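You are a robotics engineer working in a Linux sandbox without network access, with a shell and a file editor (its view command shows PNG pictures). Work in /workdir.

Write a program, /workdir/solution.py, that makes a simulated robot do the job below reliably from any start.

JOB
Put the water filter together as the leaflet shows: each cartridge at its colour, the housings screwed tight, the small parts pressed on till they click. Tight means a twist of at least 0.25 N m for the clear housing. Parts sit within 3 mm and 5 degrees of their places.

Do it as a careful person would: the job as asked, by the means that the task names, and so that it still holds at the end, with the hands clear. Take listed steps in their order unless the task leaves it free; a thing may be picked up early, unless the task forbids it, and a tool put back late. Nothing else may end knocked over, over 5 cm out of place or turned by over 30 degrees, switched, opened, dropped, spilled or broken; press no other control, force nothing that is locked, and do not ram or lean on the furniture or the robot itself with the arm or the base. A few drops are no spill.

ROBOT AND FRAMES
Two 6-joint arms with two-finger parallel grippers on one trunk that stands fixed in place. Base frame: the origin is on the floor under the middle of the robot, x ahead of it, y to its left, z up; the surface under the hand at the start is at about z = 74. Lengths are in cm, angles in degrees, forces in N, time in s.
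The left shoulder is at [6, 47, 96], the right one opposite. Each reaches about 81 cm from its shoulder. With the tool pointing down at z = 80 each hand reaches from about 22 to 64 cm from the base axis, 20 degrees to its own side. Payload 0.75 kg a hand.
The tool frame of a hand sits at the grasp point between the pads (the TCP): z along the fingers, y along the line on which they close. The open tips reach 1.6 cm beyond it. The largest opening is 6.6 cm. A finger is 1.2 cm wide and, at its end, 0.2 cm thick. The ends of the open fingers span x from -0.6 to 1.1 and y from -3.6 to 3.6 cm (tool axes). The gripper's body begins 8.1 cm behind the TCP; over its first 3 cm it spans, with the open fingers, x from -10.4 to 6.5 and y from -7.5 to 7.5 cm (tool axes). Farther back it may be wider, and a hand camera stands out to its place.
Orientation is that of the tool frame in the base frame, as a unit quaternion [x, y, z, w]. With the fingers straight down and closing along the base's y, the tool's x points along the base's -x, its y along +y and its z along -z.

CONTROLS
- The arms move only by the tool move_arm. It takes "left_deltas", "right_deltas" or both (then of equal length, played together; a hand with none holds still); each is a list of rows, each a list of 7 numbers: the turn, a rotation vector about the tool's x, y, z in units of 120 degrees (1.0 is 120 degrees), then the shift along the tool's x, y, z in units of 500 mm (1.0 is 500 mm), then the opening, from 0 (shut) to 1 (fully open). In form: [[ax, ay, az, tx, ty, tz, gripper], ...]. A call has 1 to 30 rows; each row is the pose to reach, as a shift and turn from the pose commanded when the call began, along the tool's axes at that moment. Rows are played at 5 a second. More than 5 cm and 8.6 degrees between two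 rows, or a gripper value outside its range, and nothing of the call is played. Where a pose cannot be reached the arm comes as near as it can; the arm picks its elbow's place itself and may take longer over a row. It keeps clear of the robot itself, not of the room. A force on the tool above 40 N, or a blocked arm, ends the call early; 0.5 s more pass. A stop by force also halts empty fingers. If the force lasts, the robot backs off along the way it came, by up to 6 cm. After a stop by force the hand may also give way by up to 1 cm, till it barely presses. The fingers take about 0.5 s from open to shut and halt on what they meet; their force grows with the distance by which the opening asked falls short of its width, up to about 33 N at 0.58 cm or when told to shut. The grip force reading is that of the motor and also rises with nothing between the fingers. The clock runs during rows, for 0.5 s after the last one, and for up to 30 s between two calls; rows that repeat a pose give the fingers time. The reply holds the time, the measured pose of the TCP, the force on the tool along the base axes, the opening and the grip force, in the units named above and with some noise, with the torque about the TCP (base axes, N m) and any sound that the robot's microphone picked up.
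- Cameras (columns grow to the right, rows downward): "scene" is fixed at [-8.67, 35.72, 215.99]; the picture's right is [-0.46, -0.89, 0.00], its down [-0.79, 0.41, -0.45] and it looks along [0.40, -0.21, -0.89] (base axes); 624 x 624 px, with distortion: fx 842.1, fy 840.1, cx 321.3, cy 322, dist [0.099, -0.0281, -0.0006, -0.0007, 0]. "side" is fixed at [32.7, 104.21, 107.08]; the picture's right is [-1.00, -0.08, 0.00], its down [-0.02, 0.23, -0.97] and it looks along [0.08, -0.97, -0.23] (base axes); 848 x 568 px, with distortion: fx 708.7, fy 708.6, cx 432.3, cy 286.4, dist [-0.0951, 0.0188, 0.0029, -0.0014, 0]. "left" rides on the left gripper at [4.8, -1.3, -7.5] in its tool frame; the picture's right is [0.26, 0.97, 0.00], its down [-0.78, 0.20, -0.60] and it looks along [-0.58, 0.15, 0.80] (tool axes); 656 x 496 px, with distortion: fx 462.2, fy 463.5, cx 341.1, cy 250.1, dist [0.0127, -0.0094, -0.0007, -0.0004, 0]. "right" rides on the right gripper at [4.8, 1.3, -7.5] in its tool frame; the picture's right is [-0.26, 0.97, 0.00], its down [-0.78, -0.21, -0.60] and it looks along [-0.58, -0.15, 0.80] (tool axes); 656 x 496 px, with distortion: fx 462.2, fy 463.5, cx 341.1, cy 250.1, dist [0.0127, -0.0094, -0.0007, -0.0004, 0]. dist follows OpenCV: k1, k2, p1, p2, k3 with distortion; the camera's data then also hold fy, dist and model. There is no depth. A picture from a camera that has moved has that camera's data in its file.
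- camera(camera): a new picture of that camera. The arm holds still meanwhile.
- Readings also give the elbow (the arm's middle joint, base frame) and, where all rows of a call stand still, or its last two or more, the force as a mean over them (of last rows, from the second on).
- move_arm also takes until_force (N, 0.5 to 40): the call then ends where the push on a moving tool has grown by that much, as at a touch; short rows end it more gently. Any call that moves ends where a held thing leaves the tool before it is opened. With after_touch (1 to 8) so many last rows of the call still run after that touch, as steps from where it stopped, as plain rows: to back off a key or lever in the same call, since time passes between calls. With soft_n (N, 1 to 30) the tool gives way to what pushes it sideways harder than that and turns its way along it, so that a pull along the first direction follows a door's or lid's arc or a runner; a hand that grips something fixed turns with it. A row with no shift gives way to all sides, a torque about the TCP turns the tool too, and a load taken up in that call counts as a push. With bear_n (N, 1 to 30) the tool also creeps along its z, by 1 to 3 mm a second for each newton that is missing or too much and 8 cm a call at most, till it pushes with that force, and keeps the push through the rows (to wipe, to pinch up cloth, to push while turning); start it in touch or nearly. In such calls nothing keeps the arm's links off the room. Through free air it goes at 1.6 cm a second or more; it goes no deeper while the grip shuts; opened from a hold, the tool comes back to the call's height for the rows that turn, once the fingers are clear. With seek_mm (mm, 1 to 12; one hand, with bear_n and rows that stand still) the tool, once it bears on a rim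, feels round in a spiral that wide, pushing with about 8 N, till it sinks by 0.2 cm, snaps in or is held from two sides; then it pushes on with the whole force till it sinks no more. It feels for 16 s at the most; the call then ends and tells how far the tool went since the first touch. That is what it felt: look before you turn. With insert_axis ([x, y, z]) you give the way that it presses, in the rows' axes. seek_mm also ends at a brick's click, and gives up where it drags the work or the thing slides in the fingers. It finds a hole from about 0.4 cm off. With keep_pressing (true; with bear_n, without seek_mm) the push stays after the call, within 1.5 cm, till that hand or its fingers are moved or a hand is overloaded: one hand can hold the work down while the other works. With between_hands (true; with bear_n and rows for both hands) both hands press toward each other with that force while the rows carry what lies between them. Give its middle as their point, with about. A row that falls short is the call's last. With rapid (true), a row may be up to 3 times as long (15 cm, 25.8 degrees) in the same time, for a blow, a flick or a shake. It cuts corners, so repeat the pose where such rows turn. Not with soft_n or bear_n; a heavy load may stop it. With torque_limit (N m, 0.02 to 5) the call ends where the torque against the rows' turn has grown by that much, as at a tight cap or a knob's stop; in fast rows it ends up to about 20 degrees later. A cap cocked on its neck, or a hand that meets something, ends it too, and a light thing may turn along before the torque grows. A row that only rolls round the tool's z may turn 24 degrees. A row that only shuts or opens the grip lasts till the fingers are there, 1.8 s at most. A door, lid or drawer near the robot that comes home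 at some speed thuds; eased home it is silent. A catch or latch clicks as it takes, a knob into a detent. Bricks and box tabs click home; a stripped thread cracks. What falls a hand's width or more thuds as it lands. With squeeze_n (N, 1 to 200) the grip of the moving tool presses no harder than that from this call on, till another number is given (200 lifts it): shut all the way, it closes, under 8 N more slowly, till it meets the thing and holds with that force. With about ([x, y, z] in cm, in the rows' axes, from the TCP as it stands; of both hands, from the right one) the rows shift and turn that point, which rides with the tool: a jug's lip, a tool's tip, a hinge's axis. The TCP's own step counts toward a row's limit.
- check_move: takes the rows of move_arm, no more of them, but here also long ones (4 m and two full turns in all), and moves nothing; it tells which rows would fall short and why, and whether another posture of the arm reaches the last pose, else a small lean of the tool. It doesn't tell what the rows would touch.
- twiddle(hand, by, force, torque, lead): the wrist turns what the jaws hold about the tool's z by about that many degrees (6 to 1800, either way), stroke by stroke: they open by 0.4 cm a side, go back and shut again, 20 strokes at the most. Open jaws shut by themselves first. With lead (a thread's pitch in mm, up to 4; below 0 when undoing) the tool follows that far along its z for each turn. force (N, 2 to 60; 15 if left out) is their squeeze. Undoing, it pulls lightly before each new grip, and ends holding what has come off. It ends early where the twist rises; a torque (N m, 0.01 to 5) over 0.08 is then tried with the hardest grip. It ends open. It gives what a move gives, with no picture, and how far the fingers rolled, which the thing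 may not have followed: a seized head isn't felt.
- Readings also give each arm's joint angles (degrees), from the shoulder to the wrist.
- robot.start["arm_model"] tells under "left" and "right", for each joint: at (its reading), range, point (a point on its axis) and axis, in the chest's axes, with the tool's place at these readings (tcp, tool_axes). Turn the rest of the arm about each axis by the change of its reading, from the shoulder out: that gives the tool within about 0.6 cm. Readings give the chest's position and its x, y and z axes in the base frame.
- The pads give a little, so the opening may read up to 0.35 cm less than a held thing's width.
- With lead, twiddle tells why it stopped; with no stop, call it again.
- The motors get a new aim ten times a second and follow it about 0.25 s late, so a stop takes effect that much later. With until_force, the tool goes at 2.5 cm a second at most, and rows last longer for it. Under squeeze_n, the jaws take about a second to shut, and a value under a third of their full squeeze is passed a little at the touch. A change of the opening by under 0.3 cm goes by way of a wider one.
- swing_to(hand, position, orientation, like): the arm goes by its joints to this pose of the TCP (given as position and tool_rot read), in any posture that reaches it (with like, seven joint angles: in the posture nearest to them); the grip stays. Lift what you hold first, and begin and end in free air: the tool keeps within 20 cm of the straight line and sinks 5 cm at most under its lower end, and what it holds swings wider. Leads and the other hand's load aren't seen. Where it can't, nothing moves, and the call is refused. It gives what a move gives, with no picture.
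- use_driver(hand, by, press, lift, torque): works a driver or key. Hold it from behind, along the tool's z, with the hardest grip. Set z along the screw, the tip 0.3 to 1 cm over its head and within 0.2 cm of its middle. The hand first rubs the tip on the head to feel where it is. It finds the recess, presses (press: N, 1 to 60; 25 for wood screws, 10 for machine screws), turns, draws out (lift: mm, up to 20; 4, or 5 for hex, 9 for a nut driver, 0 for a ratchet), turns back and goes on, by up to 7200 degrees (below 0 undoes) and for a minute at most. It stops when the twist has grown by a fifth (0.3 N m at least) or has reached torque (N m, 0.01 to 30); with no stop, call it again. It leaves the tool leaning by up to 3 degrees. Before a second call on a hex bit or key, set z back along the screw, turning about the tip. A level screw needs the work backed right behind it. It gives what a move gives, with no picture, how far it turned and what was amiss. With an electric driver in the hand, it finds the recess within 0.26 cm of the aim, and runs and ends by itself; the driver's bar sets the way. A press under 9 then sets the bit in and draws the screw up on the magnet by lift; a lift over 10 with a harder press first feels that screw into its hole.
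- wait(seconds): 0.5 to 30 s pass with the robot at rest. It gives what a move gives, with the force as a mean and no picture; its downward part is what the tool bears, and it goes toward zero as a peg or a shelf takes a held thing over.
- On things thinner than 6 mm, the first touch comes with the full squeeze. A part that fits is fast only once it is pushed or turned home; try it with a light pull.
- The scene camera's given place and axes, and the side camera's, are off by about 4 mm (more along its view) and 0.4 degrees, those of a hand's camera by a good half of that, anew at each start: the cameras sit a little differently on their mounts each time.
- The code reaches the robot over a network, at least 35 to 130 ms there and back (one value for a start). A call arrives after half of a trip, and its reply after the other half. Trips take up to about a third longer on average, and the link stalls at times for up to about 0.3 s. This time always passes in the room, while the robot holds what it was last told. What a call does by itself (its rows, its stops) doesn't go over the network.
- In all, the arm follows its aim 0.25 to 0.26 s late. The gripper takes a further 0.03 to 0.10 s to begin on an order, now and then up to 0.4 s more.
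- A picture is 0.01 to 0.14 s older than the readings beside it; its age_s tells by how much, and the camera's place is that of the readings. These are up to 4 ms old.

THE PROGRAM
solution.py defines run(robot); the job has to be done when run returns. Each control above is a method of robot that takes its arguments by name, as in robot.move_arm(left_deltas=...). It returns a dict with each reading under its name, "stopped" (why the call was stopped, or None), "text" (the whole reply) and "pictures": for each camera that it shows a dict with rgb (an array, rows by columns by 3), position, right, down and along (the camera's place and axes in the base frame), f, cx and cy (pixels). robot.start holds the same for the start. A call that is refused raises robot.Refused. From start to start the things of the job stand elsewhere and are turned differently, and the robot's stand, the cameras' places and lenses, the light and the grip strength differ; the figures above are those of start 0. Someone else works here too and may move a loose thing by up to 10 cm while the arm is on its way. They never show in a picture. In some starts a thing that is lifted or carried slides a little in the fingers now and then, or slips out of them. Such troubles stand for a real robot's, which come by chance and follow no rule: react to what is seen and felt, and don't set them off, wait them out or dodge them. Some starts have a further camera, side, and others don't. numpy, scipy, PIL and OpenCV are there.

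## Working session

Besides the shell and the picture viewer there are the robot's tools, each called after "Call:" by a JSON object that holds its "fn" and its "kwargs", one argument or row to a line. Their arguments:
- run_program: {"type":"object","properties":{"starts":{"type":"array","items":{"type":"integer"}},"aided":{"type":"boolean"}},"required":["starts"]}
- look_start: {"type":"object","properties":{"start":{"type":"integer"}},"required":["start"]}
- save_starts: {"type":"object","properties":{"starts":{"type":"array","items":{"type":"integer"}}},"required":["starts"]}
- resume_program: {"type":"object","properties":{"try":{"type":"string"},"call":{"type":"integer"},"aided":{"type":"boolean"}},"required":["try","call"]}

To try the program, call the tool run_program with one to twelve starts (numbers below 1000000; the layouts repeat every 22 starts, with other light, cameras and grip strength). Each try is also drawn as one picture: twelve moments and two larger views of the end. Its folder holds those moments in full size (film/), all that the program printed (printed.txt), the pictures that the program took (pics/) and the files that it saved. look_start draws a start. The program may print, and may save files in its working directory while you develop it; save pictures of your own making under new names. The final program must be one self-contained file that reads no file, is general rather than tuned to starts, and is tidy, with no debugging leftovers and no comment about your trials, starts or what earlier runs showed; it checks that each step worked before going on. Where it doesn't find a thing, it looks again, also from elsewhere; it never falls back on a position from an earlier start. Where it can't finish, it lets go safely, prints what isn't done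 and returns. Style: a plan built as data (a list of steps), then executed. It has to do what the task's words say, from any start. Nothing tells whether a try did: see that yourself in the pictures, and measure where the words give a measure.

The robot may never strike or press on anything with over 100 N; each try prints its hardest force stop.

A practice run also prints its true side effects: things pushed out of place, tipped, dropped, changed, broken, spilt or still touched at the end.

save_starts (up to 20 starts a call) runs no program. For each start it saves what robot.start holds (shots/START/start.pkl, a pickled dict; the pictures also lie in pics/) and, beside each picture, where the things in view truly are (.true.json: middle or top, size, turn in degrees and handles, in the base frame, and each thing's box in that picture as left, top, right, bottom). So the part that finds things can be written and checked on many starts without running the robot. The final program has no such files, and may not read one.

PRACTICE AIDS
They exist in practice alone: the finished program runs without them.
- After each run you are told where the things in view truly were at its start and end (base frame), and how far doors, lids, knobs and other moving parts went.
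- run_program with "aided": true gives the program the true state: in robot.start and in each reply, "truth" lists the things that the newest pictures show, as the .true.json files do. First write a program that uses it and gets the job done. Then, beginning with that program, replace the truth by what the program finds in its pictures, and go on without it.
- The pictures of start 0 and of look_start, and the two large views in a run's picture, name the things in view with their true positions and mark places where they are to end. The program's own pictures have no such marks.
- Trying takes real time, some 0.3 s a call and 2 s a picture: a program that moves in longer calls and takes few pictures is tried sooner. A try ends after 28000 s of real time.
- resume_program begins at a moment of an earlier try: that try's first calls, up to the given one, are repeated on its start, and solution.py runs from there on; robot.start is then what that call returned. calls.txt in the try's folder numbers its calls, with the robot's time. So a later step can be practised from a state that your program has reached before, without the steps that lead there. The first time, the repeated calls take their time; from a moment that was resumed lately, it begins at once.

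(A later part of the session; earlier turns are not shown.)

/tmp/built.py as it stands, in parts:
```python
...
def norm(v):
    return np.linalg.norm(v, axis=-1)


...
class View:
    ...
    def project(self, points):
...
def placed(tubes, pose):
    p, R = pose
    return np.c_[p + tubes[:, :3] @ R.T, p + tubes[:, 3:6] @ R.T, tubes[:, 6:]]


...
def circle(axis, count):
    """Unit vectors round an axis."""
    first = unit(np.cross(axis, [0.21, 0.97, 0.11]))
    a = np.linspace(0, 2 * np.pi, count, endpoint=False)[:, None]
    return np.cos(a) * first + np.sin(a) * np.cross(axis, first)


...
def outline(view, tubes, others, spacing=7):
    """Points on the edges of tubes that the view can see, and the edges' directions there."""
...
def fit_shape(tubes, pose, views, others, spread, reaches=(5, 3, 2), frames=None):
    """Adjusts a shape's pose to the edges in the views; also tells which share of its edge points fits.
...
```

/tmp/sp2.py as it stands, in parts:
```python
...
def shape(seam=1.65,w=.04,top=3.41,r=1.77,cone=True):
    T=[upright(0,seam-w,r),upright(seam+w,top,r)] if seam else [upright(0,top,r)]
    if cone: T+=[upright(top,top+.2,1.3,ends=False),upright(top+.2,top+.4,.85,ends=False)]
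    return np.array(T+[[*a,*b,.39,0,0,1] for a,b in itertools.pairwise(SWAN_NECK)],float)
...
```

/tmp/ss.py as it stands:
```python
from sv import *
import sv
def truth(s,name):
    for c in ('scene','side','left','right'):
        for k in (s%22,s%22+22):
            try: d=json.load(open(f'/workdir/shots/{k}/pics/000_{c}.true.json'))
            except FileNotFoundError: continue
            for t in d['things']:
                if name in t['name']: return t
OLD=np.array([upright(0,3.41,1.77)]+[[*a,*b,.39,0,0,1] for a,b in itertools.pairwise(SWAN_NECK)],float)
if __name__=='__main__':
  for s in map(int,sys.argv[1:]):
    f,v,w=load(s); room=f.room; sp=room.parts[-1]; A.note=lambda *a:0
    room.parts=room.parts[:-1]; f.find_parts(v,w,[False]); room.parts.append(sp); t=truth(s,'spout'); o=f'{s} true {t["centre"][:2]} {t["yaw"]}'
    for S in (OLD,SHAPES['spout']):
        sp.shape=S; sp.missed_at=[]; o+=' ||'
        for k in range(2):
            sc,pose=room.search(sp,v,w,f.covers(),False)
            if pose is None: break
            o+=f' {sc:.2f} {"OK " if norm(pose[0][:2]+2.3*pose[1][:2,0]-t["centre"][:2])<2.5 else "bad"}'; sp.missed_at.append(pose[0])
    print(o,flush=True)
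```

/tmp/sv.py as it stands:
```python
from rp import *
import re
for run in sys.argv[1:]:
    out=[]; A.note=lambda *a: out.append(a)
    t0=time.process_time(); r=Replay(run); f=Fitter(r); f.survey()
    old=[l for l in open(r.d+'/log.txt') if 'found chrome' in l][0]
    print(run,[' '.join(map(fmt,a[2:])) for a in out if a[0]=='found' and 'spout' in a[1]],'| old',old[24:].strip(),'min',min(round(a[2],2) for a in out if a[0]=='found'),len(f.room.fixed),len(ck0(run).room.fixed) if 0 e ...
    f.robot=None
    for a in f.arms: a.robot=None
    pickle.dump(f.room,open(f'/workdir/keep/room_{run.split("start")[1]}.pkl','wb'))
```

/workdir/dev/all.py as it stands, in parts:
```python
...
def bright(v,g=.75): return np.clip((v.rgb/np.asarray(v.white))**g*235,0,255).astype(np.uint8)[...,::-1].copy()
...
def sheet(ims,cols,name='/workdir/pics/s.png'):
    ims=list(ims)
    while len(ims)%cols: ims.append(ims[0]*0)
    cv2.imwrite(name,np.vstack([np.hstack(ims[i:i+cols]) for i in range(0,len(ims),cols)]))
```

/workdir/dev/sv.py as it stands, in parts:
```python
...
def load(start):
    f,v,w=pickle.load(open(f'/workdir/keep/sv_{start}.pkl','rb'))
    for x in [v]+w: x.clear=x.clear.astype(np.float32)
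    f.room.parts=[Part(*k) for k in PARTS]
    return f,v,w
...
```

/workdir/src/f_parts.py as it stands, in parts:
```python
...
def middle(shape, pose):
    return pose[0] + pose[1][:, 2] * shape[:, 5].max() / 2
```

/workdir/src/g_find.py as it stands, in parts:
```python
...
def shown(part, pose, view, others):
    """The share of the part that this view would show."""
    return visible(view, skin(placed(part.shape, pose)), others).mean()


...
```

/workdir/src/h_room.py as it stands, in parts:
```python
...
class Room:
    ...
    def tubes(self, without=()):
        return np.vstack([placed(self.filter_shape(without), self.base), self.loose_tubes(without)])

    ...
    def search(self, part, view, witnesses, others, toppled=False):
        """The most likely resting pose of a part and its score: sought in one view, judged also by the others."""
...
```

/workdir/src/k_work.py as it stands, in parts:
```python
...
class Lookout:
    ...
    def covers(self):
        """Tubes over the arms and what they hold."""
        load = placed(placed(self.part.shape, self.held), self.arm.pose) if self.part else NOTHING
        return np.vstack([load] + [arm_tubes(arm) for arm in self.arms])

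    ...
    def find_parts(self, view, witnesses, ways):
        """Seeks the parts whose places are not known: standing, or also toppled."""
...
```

```bash
cd /workdir && rm /tmp/sv.py /tmp/pu.py; (dev/py /tmp/ss.py 67 68 69 70 71 44 46 50 51 52 > /tmp/o1.txt 2>&1 &) ; dev/py /tmp/ss.py 77 78 80 82 85 53 54 57 59 61; sleep 10; cat /tmp/o1.txt
```

```text
77 true [29.3, -2.5] -112.0 || 0.40 OK  0.27 bad || 0.33 bad 0.27 OK 
78 true [59.9, -30.2] -93.0 || 0.33 OK  0.25 bad || 0.32 OK  0.32 bad
80 true [47.2, -48.5] -143.0 || 0.35 OK  || 0.34 OK 
82 true [25.2, -36.2] 172.0 || 0.18 OK  || 0.20 OK 
85 true [39.6, -28.6] 100.0 || 0.19 OK  0.14 bad || 0.24 OK  0.14 bad
53 true [40.3, -43.7] 102.0 || 0.23 OK  || 0.25 OK 
54 true [53.5, -23.0] -170.0 || 0.28 OK  0.10 bad || 0.30 OK  0.11 bad
57 true [52.9, -33.7] 6.0 || 0.37 OK  0.13 bad || 0.37 OK  0.14 bad
59 true [37.8, -30.3] -158.0 || 0.20 OK  0.16 bad || 0.24 OK  0.21 bad
61 true [41.2, -30.0] 123.0 || 0.23 OK  0.13 bad || 0.27 OK  0.16 bad
67 true [45.4, -36.4] 146.0 || 0.17 OK  || 0.31 OK 
68 true [45.2, 2.5] 134.0 || 0.31 OK  0.20 bad || 0.33 OK  0.23 bad
69 true [67.2, -14.5] -116.0 || 0.38 OK  0.25 bad || 0.39 OK  0.25 bad
70 true [34.0, -13.9] -127.0 || 0.26 OK  0.11 OK  || 0.26 OK  0.10 OK 
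71 true [39.2, -30.5] 177.0 || 0.24 bad 0.22 OK  || 0.33 bad 0.25 OK 
44 true [54.5, -30.1] 53.0 || 0.17 OK  || 0.29 OK  0.11 bad
46 true [45.2, 2.5] 134.0 || 0.33 OK  0.11 bad || 0.33 OK  0.12 bad
50 true [33.7, -29.4] -114.0 || 0.24 OK  || 0.24 OK 
51 true [45.9, -49.2] -110.0 || 0.35 OK  0.16 OK  || 0.33 OK  0.14 OK 
52 true [52.2, -28.4] 84.0 || 0.30 OK  || 0.31 OK  0.11 bad
```

```bash
cd /workdir && cat > /tmp/ss2.py <<'E'
from sv import *
from ss import truth
ims=[]
for s in map(int,sys.argv[2:]):
    f,v,w=load(s); room=f.room; sp=room.parts[-1]; A.note=lambda *a:0
    room.parts=room.parts[:-1]; f.find_parts(v,w,[False]); room.parts.append(sp); t=truth(s,'spout'); o=f'{s}'
    for k in range(3):
        sc,pose=room.search(sp,v,w,f.covers(),False)
        if pose is None: break
        others=np.vstack([f.covers(),room.tubes([sp])]); seen=sorted([x for x in w if shown(sp,pose,x,others)>.45],key=lambda x:norm(x.p-pose[0]))[:5]
        p2,sh=fit_shape(sp.shape,pose,seen,others,[.3,.3,.1,.01,.01,8],(5,3,2))
        c2,shc=fit_shape(sp.shape[:2],p2,seen,np.vstack([others,placed(sp.shape[2:],p2)]),[.1,.1,.1,.01,.01,.01],(2,))
        ok=norm(pose[0][:2]+2.3*pose[1][:2,0]-t["centre"][:2])<2.5
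        o+=f' | {"OK " if ok else "bad"} {sc:.2f} n{len(seen)} sh {sh:.2f} collar {shc:.2f}'; sp.missed_at.append(pose[0])
        if s in (77,71) and k<2:
            for x in [v]+seen[:3]:
                im=bright(x); c=x.project(middle(sp.shape,p2)).astype(int); im=cv2.resize(im,None,fx=2,fy=2)
                for p in x.project(outline(x,placed(sp.shape,p2),others,4)[0]): cv2.circle(im,tuple((p*2).round().astype(int)),1,(255,0,255),-1)
                ims.append(cv2.getRectSubPix(im,(380,380),(float(2*c[0]),float(2*c[1])))[::-1,::-1])
    print(o,flush=True)
if ims: sheet(ims,4,f'/workdir/pics/{sys.argv[1]}.png')
E
(dev/py /tmp/ss2.py a 67 68 69 70 44 46 50 51 52 61 > /tmp/o1.txt 2>&1 &) ; dev/py /tmp/ss2.py s 77 71 78 80 82 85 53 54 57 59; sleep 10; cat /tmp/o1.txt
```

```text
77 | bad 0.33 n0 sh 0.00 collar 0.00 | OK  0.27 n1 sh 0.22 collar 0.00 | bad 0.11 n5 sh 0.18 collar 0.23
71 | bad 0.33 n0 sh 0.00 collar 0.00 | OK  0.25 n0 sh 0.00 collar 0.00 | bad 0.14 n0 sh 0.00 collar 0.00
78 | OK  0.32 n5 sh 0.53 collar 0.51 | bad 0.32 n0 sh 0.00 collar 0.00
80 | OK  0.34 n3 sh 0.62 collar 0.50
82 | OK  0.20 n0 sh 0.00 collar 0.00
85 | OK  0.24 n0 sh 0.00 collar 0.00 | bad 0.14 n0 sh 0.00 collar 0.00
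53 | OK  0.25 n0 sh 0.00 collar 0.00
54 | OK  0.30 n4 sh 0.60 collar 0.72 | bad 0.11 n0 sh 0.00 collar 0.00 | bad 0.11 n0 sh 0.00 collar 0.00
57 | OK  0.37 n3 sh 0.64 collar 0.56 | bad 0.14 n5 sh 0.27 collar 0.22 | bad 0.12 n1 sh 0.08 collar 0.11
59 | OK  0.24 n0 sh 0.00 collar 0.00 | bad 0.21 n2 sh 0.17 collar 0.17 | bad 0.15 n1 sh 0.12 collar 0.14
67 | OK  0.31 n3 sh 0.75 collar 0.76
68 | OK  0.33 n5 sh 0.65 collar 0.70 | bad 0.23 n0 sh 0.00 collar 0.00
69 | OK  0.39 n4 sh 0.75 collar 0.74 | bad 0.25 n0 sh 0.00 collar 0.00 | bad 0.21 n0 sh 0.00 collar 0.00
70 | OK  0.26 n1 sh 0.37 collar 0.01 | OK  0.10 n1 sh 0.34 collar 0.00
44 | OK  0.29 n4 sh 0.54 collar 0.50 | bad 0.11 n0 sh 0.00 collar 0.00
46 | OK  0.33 n5 sh 0.62 collar 0.65 | bad 0.12 n0 sh 0.00 collar 0.00 | bad 0.12 n1 sh 0.31 collar 0.30
50 | OK  0.24 n0 sh 0.00 collar 0.00
51 | OK  0.33 n4 sh 0.63 collar 0.57 | OK  0.14 n4 sh 0.27 collar 0.20
52 | OK  0.31 n2 sh 0.61 collar 0.07 | bad 0.11 n0 sh 0.00 collar 0.00 | bad 0.10 n0 sh 0.00 collar 0.00
61 | OK  0.27 n0 sh 0.00 collar 0.00 | bad 0.16 n0 sh 0.00 collar 0.00 | bad 0.14 n0 sh 0.00 collar 0.00
```

View /workdir/pics/s.png

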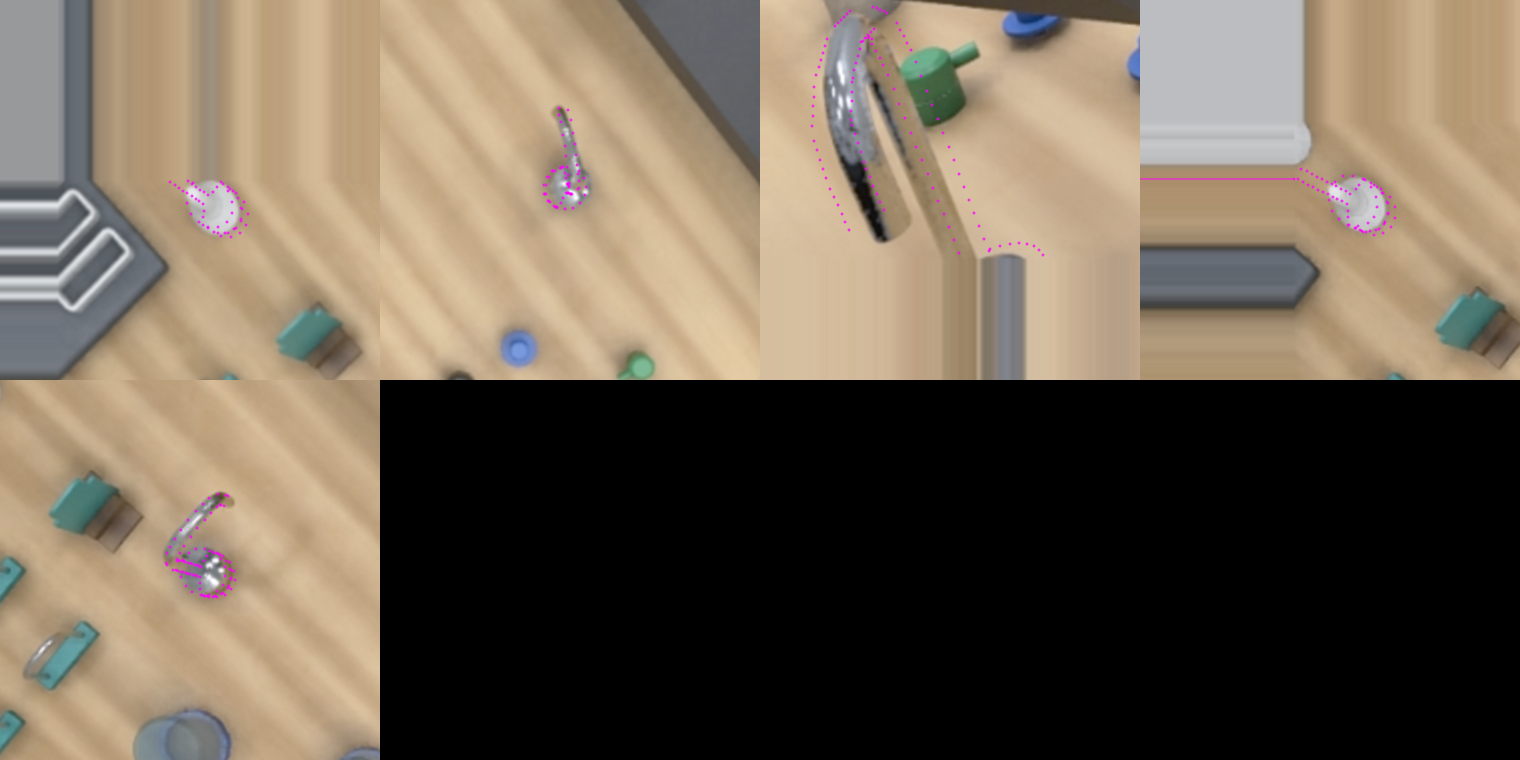

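```bash
cd /workdir; wc -l src/*; cat src/g_find.py
```

```text
   125 src/a_kin.py
   139 src/b_arm.py
    98 src/c_view.py
   166 src/d_calib.py
   169 src/e_shape.py
    88 src/f_parts.py
   207 src/g_find.py
   169 src/h_room.py
   194 src/i_plan.py
   277 src/j_ways.py
   250 src/k_work.py
   387 src/l_fit.py
    61 src/m_job.py
  2330 total


# ---------------------------------------------------------------- finding things

WORK_AREA = np.array([[20.0, -82.0], [86.0, 66.0]])


def table_spots(step, area=WORK_AREA, z=TABLE):
    half = (area[1] - area[0]) / 2
    return np.r_[area.mean(0), z] + grid((half[0], step), (half[1], step), (0, 1))


def beyond_base(base, points):
    """How far outside the base's outline the points lie."""
    return (np.abs((points - base[0]) @ base[1])[..., :2] - BASE_SIZE[:2] / 2).max(-1)


def white_of(views):
    """The colour in which these views show white, going by the table's wood."""
    spots, colours = table_spots(1.0, np.array([[24.0, -35.0], [55.0, 45.0]])), []
    for view in views:
        colours.append(view.sample(view.rgb, view.project(spots[visible(view, spots, NOTHING)])))
    colours = np.vstack(colours).astype(float) + 1
    warmth = np.log(colours[:, 0] / colours[:, 2])
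    warm = colours[warmth > np.percentile(warmth, 35)]
    return np.median(warm[warm[:, 0] > 0.75 * np.percentile(warm[:, 0], 70)], 0) / WOOD


def find_base(view):
    """The rough pose of the white base in a view from above, for either way round."""
    step, best = 0.5, (-np.inf,)
    spots = table_spots(step, np.array([[25.0, -50.0], [95.0, 50.0]]), TABLE + BASE_SIZE[2])
    white = view.likeness(COLOURS["white"], view.project(spots)).reshape(-1, int(100 / step) + 1)
    offsets = grid((22, step), (22, step))
    for yaw in range(0, 180, 3):
        beyond = (np.abs(offsets @ rot_z(yaw)[:2, :2]) - BASE_SIZE[:2] / 2).max(1)
        inside, round_ = beyond < 0, (beyond > 1.2) & (beyond < 3.5)
        kernel = (inside / inside.sum() - round_ / round_.sum()).reshape(int(44 / step) + 1, -1)
        score = cv2.filter2D(white, -1, kernel.astype(np.float32), borderType=cv2.BORDER_CONSTANT)
        best = max(best, (score.max(), yaw, score.argmax()))
    return [(spots[best[2]], rot_z(best[1] + turn)) for turn in (0, 180)]


def fit_base(shape, guesses, views, others, wide, rise=0.3):
    """The base's pose near one of the guesses that suits the views best, and how well it does."""
    found = []
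    for (p, R), turn in itertools.product(guesses, np.arange(-2, 3) * wide):
        pose, shifts = (p, rot_z(turn) @ R), grid((wide, wide / 7), (wide, wide / 7), (0, 1))
        scores = sum(edge_scores(view, placed(shape, pose), others, shifts,
                                 max(0.8, wide / 7 * view.focal[0] / norm(view.p - p) / 2)) for view in views)
        found.append((scores.max(), p + shifts[scores.argmax()], pose[1]))
    found.sort(key=lambda item: -item[0])
    return max((fit_shape(shape, item[1:], views, others, [0.3, 0.3, rise, 0.002, 0.002, 1.0], (8, 5, 3, 2))
                for item in found[:2]), key=lambda fit: fit[1])


def read_patches(base, views):
    """The cartridges' colours in the order of the sockets, from the patches printed beside them."""
    def match(colour, socket):
        spot = base[0] + base[1] @ [*np.add(socket, PATCH), 0]
        return sum(view.likeness(COLOURS[colour], view.project(spot + grid((0.3, 0.3), (0.3, 0.3), (0, 1)))).mean()
                   for view in views)

    colours = [colour for kind, colour in PARTS if kind == "cartridge"]
    return max(itertools.permutations(colours), key=lambda order: sum(map(match, order, SOCKETS)))


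def find_leaflet(points, base):
    """The plane that holds most of the spots seen behind the base: its foot, its axes and its size."""
    points = points[(points[:, 2] > base[0][2] + 1.5) & (norm(points - base[0]) < 50)]
    trios = points[np.random.default_rng(0).integers(len(points), size=(300, 3))]
    normals = unit(np.cross(trios[:, 1] - trios[:, 0], trios[:, 2] - trios[:, 0]))
    on = np.abs(np.einsum("tnk,tk->tn", points - trios[:, :1], normals)) < 0.3 * norm(normals)[:, None]
    points = points[on[on.sum(1).argmax()]]
    normal = np.linalg.svd(points - points.mean(0), full_matrices=False)[2][2]
    along = unit(np.cross(UP, normal * np.sign(normal[2])))
    R = np.c_[along, np.cross(normal * np.sign(normal[2]), along), normal * np.sign(normal[2])]
    low, high = np.percentile((points - points.mean(0)) @ R, [1, 99], axis=0)
    down = (points.mean(0)[2] - base[0][2] + BASE_SIZE[2]) / R[2, 1]
    foot = points.mean(0) + R @ [(low[0] + high[0]) / 2, -down, 0]
    return foot, R, (high[0] - low[0] + 7, high[1] + down + 3)


def lying(kind):
    """The turns in which a part can lie on its side, but for its direction."""
    pitches = {"seal": (), "end cap": (34, 126), "spout": (94,)}.get(kind, (90,))
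    rolls = {"elbow": (-100, 180, 100), "spout": (-90, 90)}.get(kind, (0,))
    return [rot_y(pitch) @ rot_z(roll) for pitch in pitches for roll in rolls]


def stances(kind, toppled):
    """The turns in which a part can rest on the table: standing, and if need be also toppled."""
    standing = [rot_z(yaw) for yaw in (range(0, 360, 15) if kind in POINTED else [0])]
    sideways = [rot_z(yaw) @ R for R in lying(kind) for yaw in range(0, 360, 10 if kind == "spout" else 15)]
    return standing + (sideways + [R @ rot_y(180) for R in standing if kind in FLAT_TOPPED]) * toppled


def part_scores(part, pose, views, others, shifts, step):
    """How well the part explains the views for each of many shifts that lie `step` apart."""
    tubes, total = placed(part.shape, pose), 0
    for view in views:
        blur = np.clip(0.45 * step * view.focal[0] / norm(view.p - pose[0]), 0.8, 6)
        edges = edge_scores(view, tubes, others, shifts, blur) * max(1, blur / 2) ** 0.7
        total += (np.maximum(edges, 0) + 0.1) * colour_scores(view, tubes, others, shifts, COLOURS[part.colour])
    return total / len(views)


def best_near(part, guesses, views, others, wide, rise=0.0):
    """The best score of the part within `wide` of one of the guesses, and its pose there."""
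    step = max(wide / 6, 0.12)
    shifts, found = grid((wide, step), (wide, step), (rise, step)), []
    for p, R in guesses:
        scores = part_scores(part, (p, R), views, others, shifts, step)
        found.append((scores.max(), (p + shifts[scores.argmax()], R)))
    return max(found, key=lambda item: item[0])


def any_slant(part, centre, views, others):
    """The pose of any slant, with the part's middle near a spot, that suits the views best; and how well it does."""
    both_ends = part.kind in ("seal", "cartridge")
    turns = [rot_z(yaw) @ rot_y(pitch) for pitch in range(0, 91 if both_ends else 181, 18)
             for yaw in np.arange(0, 360, 18 / max(np.sin(np.radians(pitch)), 0.05))]
    if part.kind == "spout":
        turns = [R @ rot_z(roll) for R in turns[::2] for roll in range(0, 360, 45)]

    def best(poses, wide, count):
        found = sorted((best_near(part, [pose], views, others, wide, wide) for pose in poses), key=lambda f: -f[0])
        return [pose for _, pose in found[:count]]

    poses = best([(centre - middle(part.shape, (np.zeros(3), R)), R) for R in turns], 3.0, 10)
    if part.kind == "elbow":
        poses = [(p, R @ rot_z(roll)) for p, R in poses[:4] for roll in range(0, 360, 20)]
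    fits = [fit_shape(part.shape, pose, views, others, [0.4] * 3 + [8] * 3, (14, 10, 6, 4, 3, 2))
            for pose in best(poses, 0.9, 8)]
    (p, R), share = max(fits, key=lambda fit: fit[1] * best_near(part, [fit[0]], views, others, 0.15)[0])
    if both_ends and R[2, 2] < 0:
        p, R = upside_down(part.shape, (p, R))
    return (p, R), share


def held_pose(part, held, pad, views):
    """How a part lies in the fingers, and how well that suits the views. It may have slid from where it was,
    most likely downward, and turned about the pad."""
    (p, R), seal = held, part.kind == "seal"
    down = unit(-views[0].tool[1][2] * [1, 0, 1])
    slides = grid((0.9, 0.18), (2.2, 0.18)) + [0, 1.3]
    shifts = slides @ [np.cross([0, 1, 0], down), down]

    def likely(across, sunk, pitch):
        return 1 / (1 + (across / 2.5) ** 2 + (np.minimum(sunk, 0) / 1.8) ** 2 + (pitch / 35) ** 2)

    def fit(pose, tilt):
        spread = [0.15, 0.15, 0.15, tilt, tilt, 3 if part.kind in POINTED else 0.01]
        change, share = fit_shape(part.shape, ORIGIN, views, NOTHING, spread, (10, 6, 4, 3, 2),
                                  [within(view.tool, pose) for view in views])
        return within(pose, change), share

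    found = []
    for roll, pitch in itertools.product((-5, 0, 5) if seal else (0,), range(-45, 46, 3)):
        turn = rot_vec([roll, pitch, 0])
        pose = pad + turn @ (p - pad), turn @ R
        scores = likely(*slides.T, pitch) * sum(
            part_scores(part, within(view.tool, pose), [view], NOTHING, shifts @ view.tool[1].T, 0.2) for view in views)
        k = scores.argmax()
        found.append((scores[k], likely(*slides[k], pitch), (pose[0] + shifts[k], pose[1])))
    found.sort(key=lambda item: -item[0])
    chance, slid = max(((chance, fit(pose, 3)) for _, chance, pose in found[:6]), key=lambda f: f[0] * f[1][1])
    steady = fit(held, 0.01)
    return slid if chance * slid[1] > 1.12 * steady[1] + 0.02 else steady


def shown(part, pose, view, others):
    """The share of the part that this view would show."""
    return visible(view, skin(placed(part.shape, pose)), others).mean()


def without_known(view, known):
    """The view with these points, and all large things, painted over as bare table."""
    size = int(9 * view.focal[0] / (view.p[2] - TABLE + 10))
    mask = cv2.morphologyEx((view.likeness(COLOURS["wood"]) < 0.4).astype(np.uint8), cv2.MORPH_OPEN,
                            cv2.getStructuringElement(cv2.MORPH_ELLIPSE, (size, size)))
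    for pixel in view.project(known).round().astype(int):
        cv2.circle(mask, pixel.tolist(), size // 20, 1, -1)
    mask, view = cv2.dilate(mask, np.ones((3, 3)))[..., None] > 0, copy.copy(view)
    view.hues, view.grain = np.where(mask, COLOURS["wood"].mean(0), view.hues).astype(np.float32), view.grain * ~mask
    return view


def sightings(part, view, spots, turns):
    """Poses over the spots, which lie level, in which the part may rest, going by one view; with their scores."""
    mark = resting(part.shape, turns[0], (0, 0), 0)
    mark = mark[0] + mark[1] @ [part.shape[0, 7] + 0.25, 0, part.shape[0, 5] * 0.9]
    like = view.likeness(COLOURS[part.colour]) * view.clear
    spots = spots[view.sample(cv2.dilate(like, np.ones((5, 5))), view.project(spots + mark)) > 0.5]
    tiles, found = np.unique(spots[:, :2] // 14, axis=0, return_inverse=True)[1], []
    for tile in np.unique(tiles):
        here = spots[tiles == tile]
        centre = here.mean(0)
        poses = [resting(part.shape, R, centre, centre[2]) for R in turns]
        scores = np.array([part_scores(part, pose, [view], NOTHING, here - centre, 0.35)
                           * (0.94 + 0.06 * pose[1][2, 2]) for pose in poses])
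        best, turn = scores.max(0), scores.argmax(0)
        while best.max() > 0.15:
            k = best.argmax()
            found.append((best[k], (poses[turn[k]][0] + here[k] - centre, turns[turn[k]])))
            best[norm(here - here[k]) < 3] = 0
    return found
```

```bash
cd /workdir; cat /tmp/ss.py; echo ------; cat /tmp/ss2.py; echo -----; cat dev/sv.py; ls keep
```

```text
from sv import *
import sv
def truth(s,name):
    for c in ('scene','side','left','right'):
        for k in (s%22,s%22+22):
            try: d=json.load(open(f'/workdir/shots/{k}/pics/000_{c}.true.json'))
            except FileNotFoundError: continue
            for t in d['things']:
                if name in t['name']: return t
OLD=np.array([upright(0,3.41,1.77)]+[[*a,*b,.39,0,0,1] for a,b in itertools.pairwise(SWAN_NECK)],float)
if __name__=='__main__':
  for s in map(int,sys.argv[1:]):
    f,v,w=load(s); room=f.room; sp=room.parts[-1]; A.note=lambda *a:0
    room.parts=room.parts[:-1]; f.find_parts(v,w,[False]); room.parts.append(sp); t=truth(s,'spout'); o=f'{s} true {t["centre"][:2]} {t["yaw"]}'
    for S in (OLD,SHAPES['spout']):
        sp.shape=S; sp.missed_at=[]; o+=' ||'
        for k in range(2):
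            sc,pose=room.search(sp,v,w,f.covers(),False)
            if pose is None: break
            o+=f' {sc:.2f} {"OK " if norm(pose[0][:2]+2.3*pose[1][:2,0]-t["centre"][:2])<2.5 else "bad"}'; sp.missed_at.append(pose[0])
    print(o,flush=True)
------
from sv import *
from ss import truth
ims=[]
for s in map(int,sys.argv[2:]):
    f,v,w=load(s); room=f.room; sp=room.parts[-1]; A.note=lambda *a:0
    room.parts=room.parts[:-1]; f.find_parts(v,w,[False]); room.parts.append(sp); t=truth(s,'spout'); o=f'{s}'
    for k in range(3):
        sc,pose=room.search(sp,v,w,f.covers(),False)
        if pose is None: break
        others=np.vstack([f.covers(),room.tubes([sp])]); seen=sorted([x for x in w if shown(sp,pose,x,others)>.45],key=lambda x:norm(x.p-pose[0]))[:5]
        p2,sh=fit_shape(sp.shape,pose,seen,others,[.3,.3,.1,.01,.01,8],(5,3,2))
        c2,shc=fit_shape(sp.shape[:2],p2,seen,np.vstack([others,placed(sp.shape[2:],p2)]),[.1,.1,.1,.01,.01,.01],(2,))
        ok=norm(pose[0][:2]+2.3*pose[1][:2,0]-t["centre"][:2])<2.5
        o+=f' | {"OK " if ok else "bad"} {sc:.2f} n{len(seen)} sh {sh:.2f} collar {shc:.2f}'; sp.missed_at.append(pose[0])
        if s in (77,71) and k<2:
            for x in [v]+seen[:3]:
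                im=bright(x); c=x.project(middle(sp.shape,p2)).astype(int); im=cv2.resize(im,None,fx=2,fy=2)
                for p in x.project(outline(x,placed(sp.shape,p2),others,4)[0]): cv2.circle(im,tuple((p*2).round().astype(int)),1,(255,0,255),-1)
                ims.append(cv2.getRectSubPix(im,(380,380),(float(2*c[0]),float(2*c[1])))[::-1,::-1])
    print(o,flush=True)
if ims: sheet(ims,4,f'/workdir/pics/{sys.argv[1]}.png')
-----
# development only: the survey of a recorded run, up to the search for the parts
from rp import *
def peek(r):
    at=r.f.tell(); k,kw,o=pickle.load(r.f); r.f.seek(at); return k,kw,o
def tour(f,arm,poses):
    r=f.robot; views=[]; moved=False
    while True:
        k,kw,o=peek(r)
        if k=='move_arm' and arm.hand+'_deltas' in kw or k=='swing_to' and kw['hand']==arm.hand: arm.read(r.next(k)); moved=True
        elif k=='camera' and kw['camera']==arm.hand:
            v=f.cameras[arm].snap()
            if moved: views.append(v)
        else: return views
Lookout.tour=tour
class Stop(Exception): pass
def surveyed(run):
    r=Replay(run); f=Fitter(r); old=Lookout.find_parts; got=[]
    def grab(s,view,wit,ways): got.extend([view,wit]); raise Stop
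    Lookout.find_parts=grab
    try: f.survey()
    except Stop: pass
    Lookout.find_parts=old; f.robot=None
    for a in f.arms: a.robot=None
    for v in [got[0]]+got[1]:
        for k in ('tones','hues','tints','grain'): v.__dict__.pop(k,None)
        v.clear=v.clear.astype(np.uint8)
    return f,*got
def load(start):
    f,v,w=pickle.load(open(f'/workdir/keep/sv_{start}.pkl','rb'))
    for x in [v]+w: x.clear=x.clear.astype(np.float32)
    f.room.parts=[Part(*k) for k in PARTS]
    return f,v,w
if __name__=='__main__':
    for run in sys.argv[1:]: pickle.dump(surveyed(run),open(f'/workdir/keep/sv_{run.split("start")[1]}.pkl','wb'))
room_0.pkl
room_1.pkl
room_11.pkl
room_2.pkl
room_4.pkl
room_67.pkl
room_77.pkl
room_78.pkl
room_8.pkl
room_9.pkl
src_029
sv_44.pkl
sv_46.pkl
sv_50.pkl
sv_51.pkl
sv_52.pkl
sv_53.pkl
sv_54.pkl
sv_57.pkl
sv_59.pkl
sv_61.pkl
sv_67.pkl
sv_68.pkl
sv_69.pkl
sv_70.pkl
sv_71.pkl
sv_77.pkl
sv_78.pkl
sv_80.pkl
sv_82.pkl
sv_85.pkl
```

```bash
cd /workdir; cat src/a_kin.py src/b_arm.py src/c_view.py
```

```text
import collections
import contextlib
import copy
import functools
import itertools

import cv2
import numpy as np
from scipy.linalg import block_diag
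from scipy.sparse import coo_matrix
from scipy.sparse.csgraph import connected_components
from scipy.spatial import cKDTree
from scipy.spatial.transform import Rotation

# ---------------------------------------------------------------- kinematics
# Lengths are in cm, angles in degrees, forces in N. A pose is (position, rotation matrix).

TABLE = 74.0
UP = np.array([0.0, 0.0, 1.0])
ORIGIN = (np.zeros(3), np.eye(3))
HANDS = ("left", "right")
UPPER_ARM, ARM_CRANK, FOREARM, TOOL_LENGTH = 30.594, 11.31, 30.0, 20.0
JOINT_LOW = np.array([-150.0, -60.0, 22.0, -160.0, 8.0, -165.0])
JOINT_HIGH = np.array([150.0, 68.0, 160.0, 160.0, 122.0, 165.0])
JOINT_STOP = np.array([170.0, 69.8, 168.0, 170.0, 126.0, 169.8])
JOINT_STIFFNESS = np.array([43.0, 265.0, 227.0, 10.0, 37.0, 10.4])  # N m per rad
FULL_OPENING = 6.6


def rot_z(a):
    c, s = np.cos(np.radians(a)), np.sin(np.radians(a))
    return np.array([[c, -s, 0], [s, c, 0], [0, 0, 1]])


def rot_y(a):
    c, s = np.cos(np.radians(a)), np.sin(np.radians(a))
    return np.array([[c, 0, s], [0, 1, 0], [-s, 0, c]])


def rot_vec(v):
    return cv2.Rodrigues(np.radians(np.asarray(v, float)))[0]


def turn_of(R):
    return Rotation.from_matrix(R).as_rotvec(degrees=True)


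def norm(v):
    return np.linalg.norm(v, axis=-1)


def wrap(a):
    return (a + 180.0) % 360.0 - 180.0


def bearing(v):
    return np.degrees(np.arctan2(v[1], v[0]))


def heading(a):
    return rot_z(a)[:, 0]


def tool_rot(azimuth, tilt=0.0):
    """Fingers down, then swung up by tilt toward the azimuth; they close level, the camera is below."""
    return rot_z(azimuth) @ rot_y(180.0 - tilt)


def shoulder(hand):
    return np.array([6.0, 47.0 if hand == "left" else -47.0, 96.0])


def reach_to(points):
    """How far out from the nearer shoulder the points lie."""
    return np.min([norm((points - shoulder(hand))[..., :2]) for hand in HANDS], 0)


def chain(hand, q):
    """The tool's pose, and a point and the axis of each joint."""
    s = shoulder(hand)
    waist = rot_z(q[0])
    elbow = s + UPPER_ARM * (waist @ rot_y(q[1] + ARM_CRANK))[:, 2]
    fore = waist @ rot_y(q[1] + q[2])
    wrist = elbow + FOREARM * fore[:, 2]
    rolled = fore @ rot_z(q[3])
    bent = rolled @ rot_y(q[4])
    R = bent @ rot_z(q[5])
    points = np.array([s, s, elbow, wrist, wrist, wrist])
    axes = np.array([UP, waist[:, 1], waist[:, 1], fore[:, 2], rolled[:, 1], bent[:, 2]])
    return wrist + TOOL_LENGTH * R[:, 2], R, points, axes


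def forward(hand, q):
    return chain(hand, q)[:2]


def jacobian(hand, q):
    """Shift (cm) and turn (rad) of the tool for one radian of each joint."""
    p, _, points, axes = chain(hand, q)
    return np.vstack([np.cross(axes, p - points).T, axes.T])


def inverse(hand, p, R):
    """Joint angles for a pose or for a stack of poses; NaN where the arm is too short."""
    x, y, z = np.moveaxis(p - TOOL_LENGTH * R[..., 2] - shoulder(hand), -1, 0)
    cosine = (x * x + y * y + z * z - UPPER_ARM ** 2 - FOREARM ** 2) / (2 * UPPER_ARM * FOREARM)
    bend, waist = np.arccos(np.where(np.abs(cosine) <= 1, cosine, np.nan)), np.arctan2(y, x)
    lean = np.arctan2(np.hypot(x, y), z) - np.arctan2(FOREARM * np.sin(bend), UPPER_ARM + FOREARM * cosine)
    c0, s0, c, s = np.cos(waist), np.sin(waist), np.cos(lean + bend), np.sin(lean + bend)
    M = np.moveaxis([[c0 * c, s0 * c, -s], [-s0, c0, 0 * c], [c0 * s, s0 * s, c]], (0, 1), (-2, -1)) @ R
    angles = [waist, lean, bend, np.arctan2(M[..., 1, 2], M[..., 0, 2]), np.arccos(np.clip(M[..., 2, 2], -1, 1)),
              np.arctan2(M[..., 2, 1], -M[..., 2, 0])]
    return np.degrees(np.stack(angles, -1)) + [0, -ARM_CRANK, ARM_CRANK, 0, 0, 0]


def strain(q):
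    """How awkward postures are: stretched, near the joints' limits or twisted; infinite out of range."""
    near = np.maximum(1 - np.minimum(q - JOINT_LOW, JOINT_HIGH - q) / [15, 5, 16, 30, 16, 30], 0)
    stretched = np.maximum(52 - q[..., 2], 0) / 14
    cost = 2 * (near ** 2).sum(-1) + stretched ** 2 + 0.4 * np.sin(np.radians(q[..., 3])) ** 2
    return np.where(((q >= JOINT_LOW) & (q <= JOINT_HIGH)).all(-1), cost, np.inf)


class Trouble(Exception):
    """A step did not work as it should."""


# ---------------------------------------------------------------- one arm

class Arm:
    """Moves one arm in true poses: the joints' zero errors, their sag and their friction are allowed for."""

    def __init__(self, robot, hand):
        self.robot, self.hand = robot, hand
        self.offset = np.zeros(6)  # true joint angles less their readings
        self.bias = np.zeros(6)  # what the model of sag and friction has been seen to miss
        self.way = np.zeros(6)  # the side from which each joint last arrived
        self.heard = ""
        self.stopped = False  # a stop leaves the command known only roughly, till the next swing
        self.read(robot.start)
        self.aim = self.q.copy()
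        self.grip = 1.0

    def read(self, reply):
        j = reply[self.hand + "_joint angles"]
        side = -1.0 if self.hand == "left" else 1.0
        q = np.array([side * j[0], j[1], j[3], side * j[4], j[5], side * j[6]])
        J = np.radians(jacobian(self.hand, q)[:3])
        miss = np.array(reply[self.hand + "_position"]) - forward(self.hand, q)[0]
        self.q = q + J.T @ np.linalg.solve(J @ J.T + 0.1 * np.eye(3), miss)
        self.opening = reply[self.hand + "_opening"]
        self.force = np.array(reply[self.hand + "_contact_force"])
        self.torque = np.array(reply[self.hand + "_torque"])

    @property
    def pose(self):
        return forward(self.hand, self.q + self.offset)

    def solve(self, p, R):
        """The readings at which the tool truly has this pose, or None if they are out of range."""
        q = inverse(self.hand, np.asarray(p, float), R) - self.offset
        return q if np.all(q >= JOINT_LOW - 1.5) and np.all(q <= JOINT_HIGH + 1.5) else None

    def aim_for(self, q, way):
        """The aim that brings the joints to q against gravity and friction."""
        out = norm((chain(self.hand, q)[2][3] - shoulder(self.hand))[:2])
        sag = np.array([0, 0.0265 * out, 0.35, 0, 0.004 * out, 0])
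        slack = np.array([0.17, 0.2 + 0.0125 * out, 0.32, 0.13, 0.12, 0.08])
        return q - sag + way * slack + self.bias

    def swing(self, p, R):
        """Goes through free air to a pose as read, after which the command is known exactly."""
        self.read(self.robot.swing_to(hand=self.hand, position=[float(v) for v in p],
                                      orientation=Rotation.from_matrix(R).as_quat().tolist()))
        self.aim, self.bias, self.stopped = inverse(self.hand, p, R), np.zeros(6), False

    def send(self, aims, grip=None, **options):
        """Plays a row for each set of joint aims, more where they lie far apart; tells if all were played."""
        self.grip = self.grip if grip is None else grip
        steps, last = [], self.aim
        for aim in aims:
            aim = np.minimum(aim, JOINT_STOP)
            steps += self.arc(last, aim, 4.8, 8.2)
            last = aim
        for k in range(0, len(steps), 30):
            p0, R0 = forward(self.hand, self.aim)
            poses = [forward(self.hand, aim) for aim in steps[k:k + 30]]
            rows = [[float(v) for v in (*turn_of(R0.T @ R) / 120, *R0.T @ (p - p0) / 50, self.grip)]
                    for p, R in poses]
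            reply = self.robot.move_arm(**{self.hand + "_deltas": rows}, **options)
            self.read(reply)
            self.heard += str(reply.get("heard", ""))
            if reply["stopped"] or "out of reach" in reply["text"]:
                self.bias, self.stopped = np.zeros(6), True
                self.aim = self.aim_for(self.q, 0)
                return False
            self.aim = steps[k:k + 30][-1]
        return True

    def follow(self, path, rest=0, push=(0, 0, 0), **options):
        """Follows a list of joint readings, a row each, with the aim kept ahead by the friction and the push."""
        aims, last = [], self.q
        for q in path:
            self.way = np.clip(0.5 * self.way + (q - last) / 0.12, -1, 1)
            aims.append(self.aim_for(q, self.way) + self.lead(q, push))
            last = q
        return self.send(aims + aims[-1:] * rest, **options)

    def line(self, start, end, step=3.8, turn=6.5):
        """Joint readings along a straight line between two poses, or None if it leaves the arm's reach."""
        (p0, R0), (p1, R1) = start, end
        v = turn_of(R0.T @ R1)
        count = int(np.ceil(max(norm(p1 - p0) / step, norm(v) / turn, 1)))
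        path = [self.solve(p0 + (p1 - p0) * t, R0 @ rot_vec(v * t)) for t in np.arange(1, count + 1) / count]
        return None if any(q is None for q in path) else path

    def arc(self, q0, q1, step=3.8, turn=6.5):
        """Joint readings that run evenly from one posture to another."""
        marks = np.linspace(0, 1, 2 + int(np.abs(q1 - q0).max() / 4))
        poses = [forward(self.hand, q0 + (q1 - q0) * t) for t in marks]
        least = np.abs(q1 - q0).max() / (len(marks) - 1) / (1.8 * turn) + 1e-6
        cost = [max(norm(b[0] - a[0]) / step, norm(turn_of(a[1].T @ b[1])) / turn, least)
                for a, b in itertools.pairwise(poses)]
        done = np.r_[0, np.cumsum(cost)]
        count = int(np.ceil(done[-1]))
        return [q0 + (q1 - q0) * t for t in np.interp(np.arange(1, count + 1) / count * done[-1], done, marks)]

    def error(self, p, R):
        here, turned = self.pose
        return p - here, turn_of(R @ turned.T)

    def settle(self, p, R, across=0.09, height=0.2, tries=4):
        """Corrects the pose in free air till it is within the tolerances."""
        q = self.solve(p, R)
        for _ in range(tries):
            shift, turn = self.error(p, R)
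            if q is None or norm(shift[:2]) < across and abs(shift[2]) < height and norm(turn) < 1.0:
                return
            miss = q - self.q
            self.bias += 0.5 * miss
            self.way = np.where(np.abs(miss) > 0.1, np.sign(miss), self.way)
            self.send([self.aim_for(q, self.way)] * 2)

    def lead(self, q, force):
        """The lead of the joints' aims with which the tool pushes with this force."""
        torques = jacobian(self.hand, q + self.offset)[:3].T @ np.asarray(force, float) / 100
        return np.degrees(torques / JOINT_STIFFNESS)

    def press(self, q, force):
        """Presses down with a force, with the joints aimed at q."""
        self.way = np.sign(self.lead(q, -UP)) * [0, 1, 1, 0, 1, 0]
        return self.send([self.aim_for(q, self.way) + self.lead(q, -force * share * UP) for share in (0.7, 1, 1, 1)])

    def relax(self, force=0.0):
        """Eases a push off by small steps, so that nothing is jerked up, till it presses down with this force."""
        self.way = np.sign(self.lead(self.q, -UP)) * [0, 0.6, 0.6, 0, 0.6, 0]
        self.send(self.arc(self.aim, self.aim_for(self.q, self.way) + self.lead(self.q, -force * UP), 0.5, 1.0))

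    def clicked(self):
        """Whether a part was heard to click home, and not to come off since."""
        return self.heard.rfind("snap") > self.heard.rfind("pop")

    def set_grip(self, width, **options):
        self.send([self.aim], min(width / FULL_OPENING, 1.0), **options)


# ---------------------------------------------------------------- pictures

class View:
    """A picture, its lens and the pose of its camera."""

    def __init__(self, picture):
        self.rgb = picture["rgb"]
        self.focal = np.array([picture["f"], picture.get("fy", picture["f"])])
        self.centre = np.array([picture["cx"], picture["cy"]])
        self.dist = np.array(picture.get("dist", np.zeros(5)), float)
        self.p = np.array(picture["position"], float)
        u, _, vt = np.linalg.svd(np.array([picture["right"], picture["down"], picture["along"]]).T)
        self.R = u @ vt
        self.size = np.array(self.rgb.shape[1::-1])
        self.clear = np.ones(self.rgb.shape[:2], np.float32)  # 0 where the fingers hide the room
        self.white = np.full(3, np.percentile(self.rgb, 97))

    def project(self, points):
        c = (np.asarray(points) - self.p) @ self.R
        xy = np.clip(c[..., :2] / np.maximum(c[..., 2:], 0.05), -1.6, 1.6)
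        x, y, r = xy[..., 0], xy[..., 1], (xy ** 2).sum(-1)
        k1, k2, p1, p2, _ = self.dist
        s = 1 + k1 * r + k2 * r * r
        bent = np.stack([x * s + 2 * p1 * x * y + p2 * (r + 2 * x * x),
                         y * s + p1 * (r + 2 * y * y) + 2 * p2 * x * y], -1)
        return bent * self.focal + self.centre

    def slopes(self, pixels):
        K = np.array([[self.focal[0], 0, self.centre[0]], [0, self.focal[1], self.centre[1]], [0, 0, 1]])
        return cv2.undistortPoints(np.asarray(pixels, float).reshape(-1, 1, 2), K, self.dist).reshape(-1, 2)

    def sample(self, image, pixels):
        """The image's values at these pixels; zero outside it."""
        flat = np.asarray(pixels, np.float32).reshape(-1, 2)
        padded = np.resize(flat, (len(flat) // 500 + 1, 500, 2))
        values = cv2.remap(image, padded, None, cv2.INTER_LINEAR)
        return values.reshape(-1, *image.shape[2:])[:len(flat)].reshape(*pixels.shape[:-1], *image.shape[2:])

    def tones(self):
        """The picture with the white of the filter's base as 1."""
        return cv2.GaussianBlur((self.rgb / self.white).astype(np.float32), (0, 0), 0.7)

    def hues(self):
        """For each pixel the logarithms of red to green, of blue to green and of the brightness."""
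        r, g, b = np.log(self.tones + 0.02).transpose(2, 0, 1)
        return np.dstack([r - g, b - g, np.maximum(np.maximum(r, g), b)])

    def tints(self):
        return cv2.GaussianBlur(self.hues[..., :2] * 2.5, (0, 0), 0.8)

    def grain(self):
        """For each pixel how clear an edge runs through it, as a vector at twice the angle of its normal."""
        gx, gy = (cv2.Sobel(self.tones, cv2.CV_32F, k, 1 - k, scale=1 / 8) for k in (1, 0))
        xx, xy, yy = (gx * gx).sum(2), (gx * gy).sum(2), (gy * gy).sum(2)
        return np.dstack([xx - yy, 2 * xy]) * (self.clear / (xx + yy + 0.015 ** 2))[..., None]

    def likeness(self, colour, pixels=None):
        """How much like a colour (its hues from and to) the pixels are, from 0 to 1."""
        hues = self.hues if pixels is None else self.sample(self.hues, pixels)
        beyond = np.maximum(np.maximum(colour[0] - hues, hues - colour[1]), 0) / [0.05, 0.06, 0.2]
        return np.exp(-0.5 * (beyond ** 2).sum(-1)).astype(np.float32)

    def normals(self, points, tangents):
        """Pixels of points on edges, and the directions across those edges."""
        pixels = self.project(points)
        t = self.project(points + 0.01 * tangents) - pixels
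        return pixels, t[:, ::-1] * [1, -1] / (norm(t)[:, None] + 1e-9)

    def edges(self, pixels, across, reach, image, masked=True):
        """How far along `across` the best edge lies from each pixel, and how clear it is (0 to 1)."""
        steps = np.arange(-reach - 1.5, reach + 1.6, 0.5)
        spots = pixels[:, None] + across[:, None] * steps[:, None]
        profile = self.sample(image, spots)
        change = norm(profile[:, 4:] - profile[:, :-4])
        peak = (change[:, 1:-1] >= change[:, :-2]) & (change[:, 1:-1] > change[:, 2:])
        worth = peak * np.sqrt(change[:, 1:-1]) * np.exp(-0.7 * (steps[3:-3] / reach) ** 2)
        rows, best = np.arange(len(pixels)), worth.argmax(1)
        a, b, c = (change[rows, best + k] for k in range(3))
        found = steps[3:-3][best] + 0.25 * (a - c) / np.minimum(a - 2 * b + c, -1e-6) * peak[rows, best]
        seen = self.sample(self.clear if masked else np.ones_like(self.clear), spots).min(1) > 0.99
        return found, peak[rows, best] * seen * np.clip(b / 0.08 - 0.25, 0, 1)


def refine(misses, weights, x, home, spread, scale, rounds=3):
    """Robust least squares: the misses are in pixels; x stays within about `spread` of `home`."""
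    for _ in range(rounds):
        r = misses(x)
        J = np.array([(misses(x + 1e-3 * e) - r) / 1e-3 for e in np.eye(len(x))]).T
        w = weights / (1 + (r / scale) ** 2) ** 2
        information = J.T @ (J * w[:, None]) + np.diag(1 / spread ** 2)
        x = x - np.linalg.solve(information, J.T @ (w * r) + (x - home) / spread ** 2)
    return x, information
```

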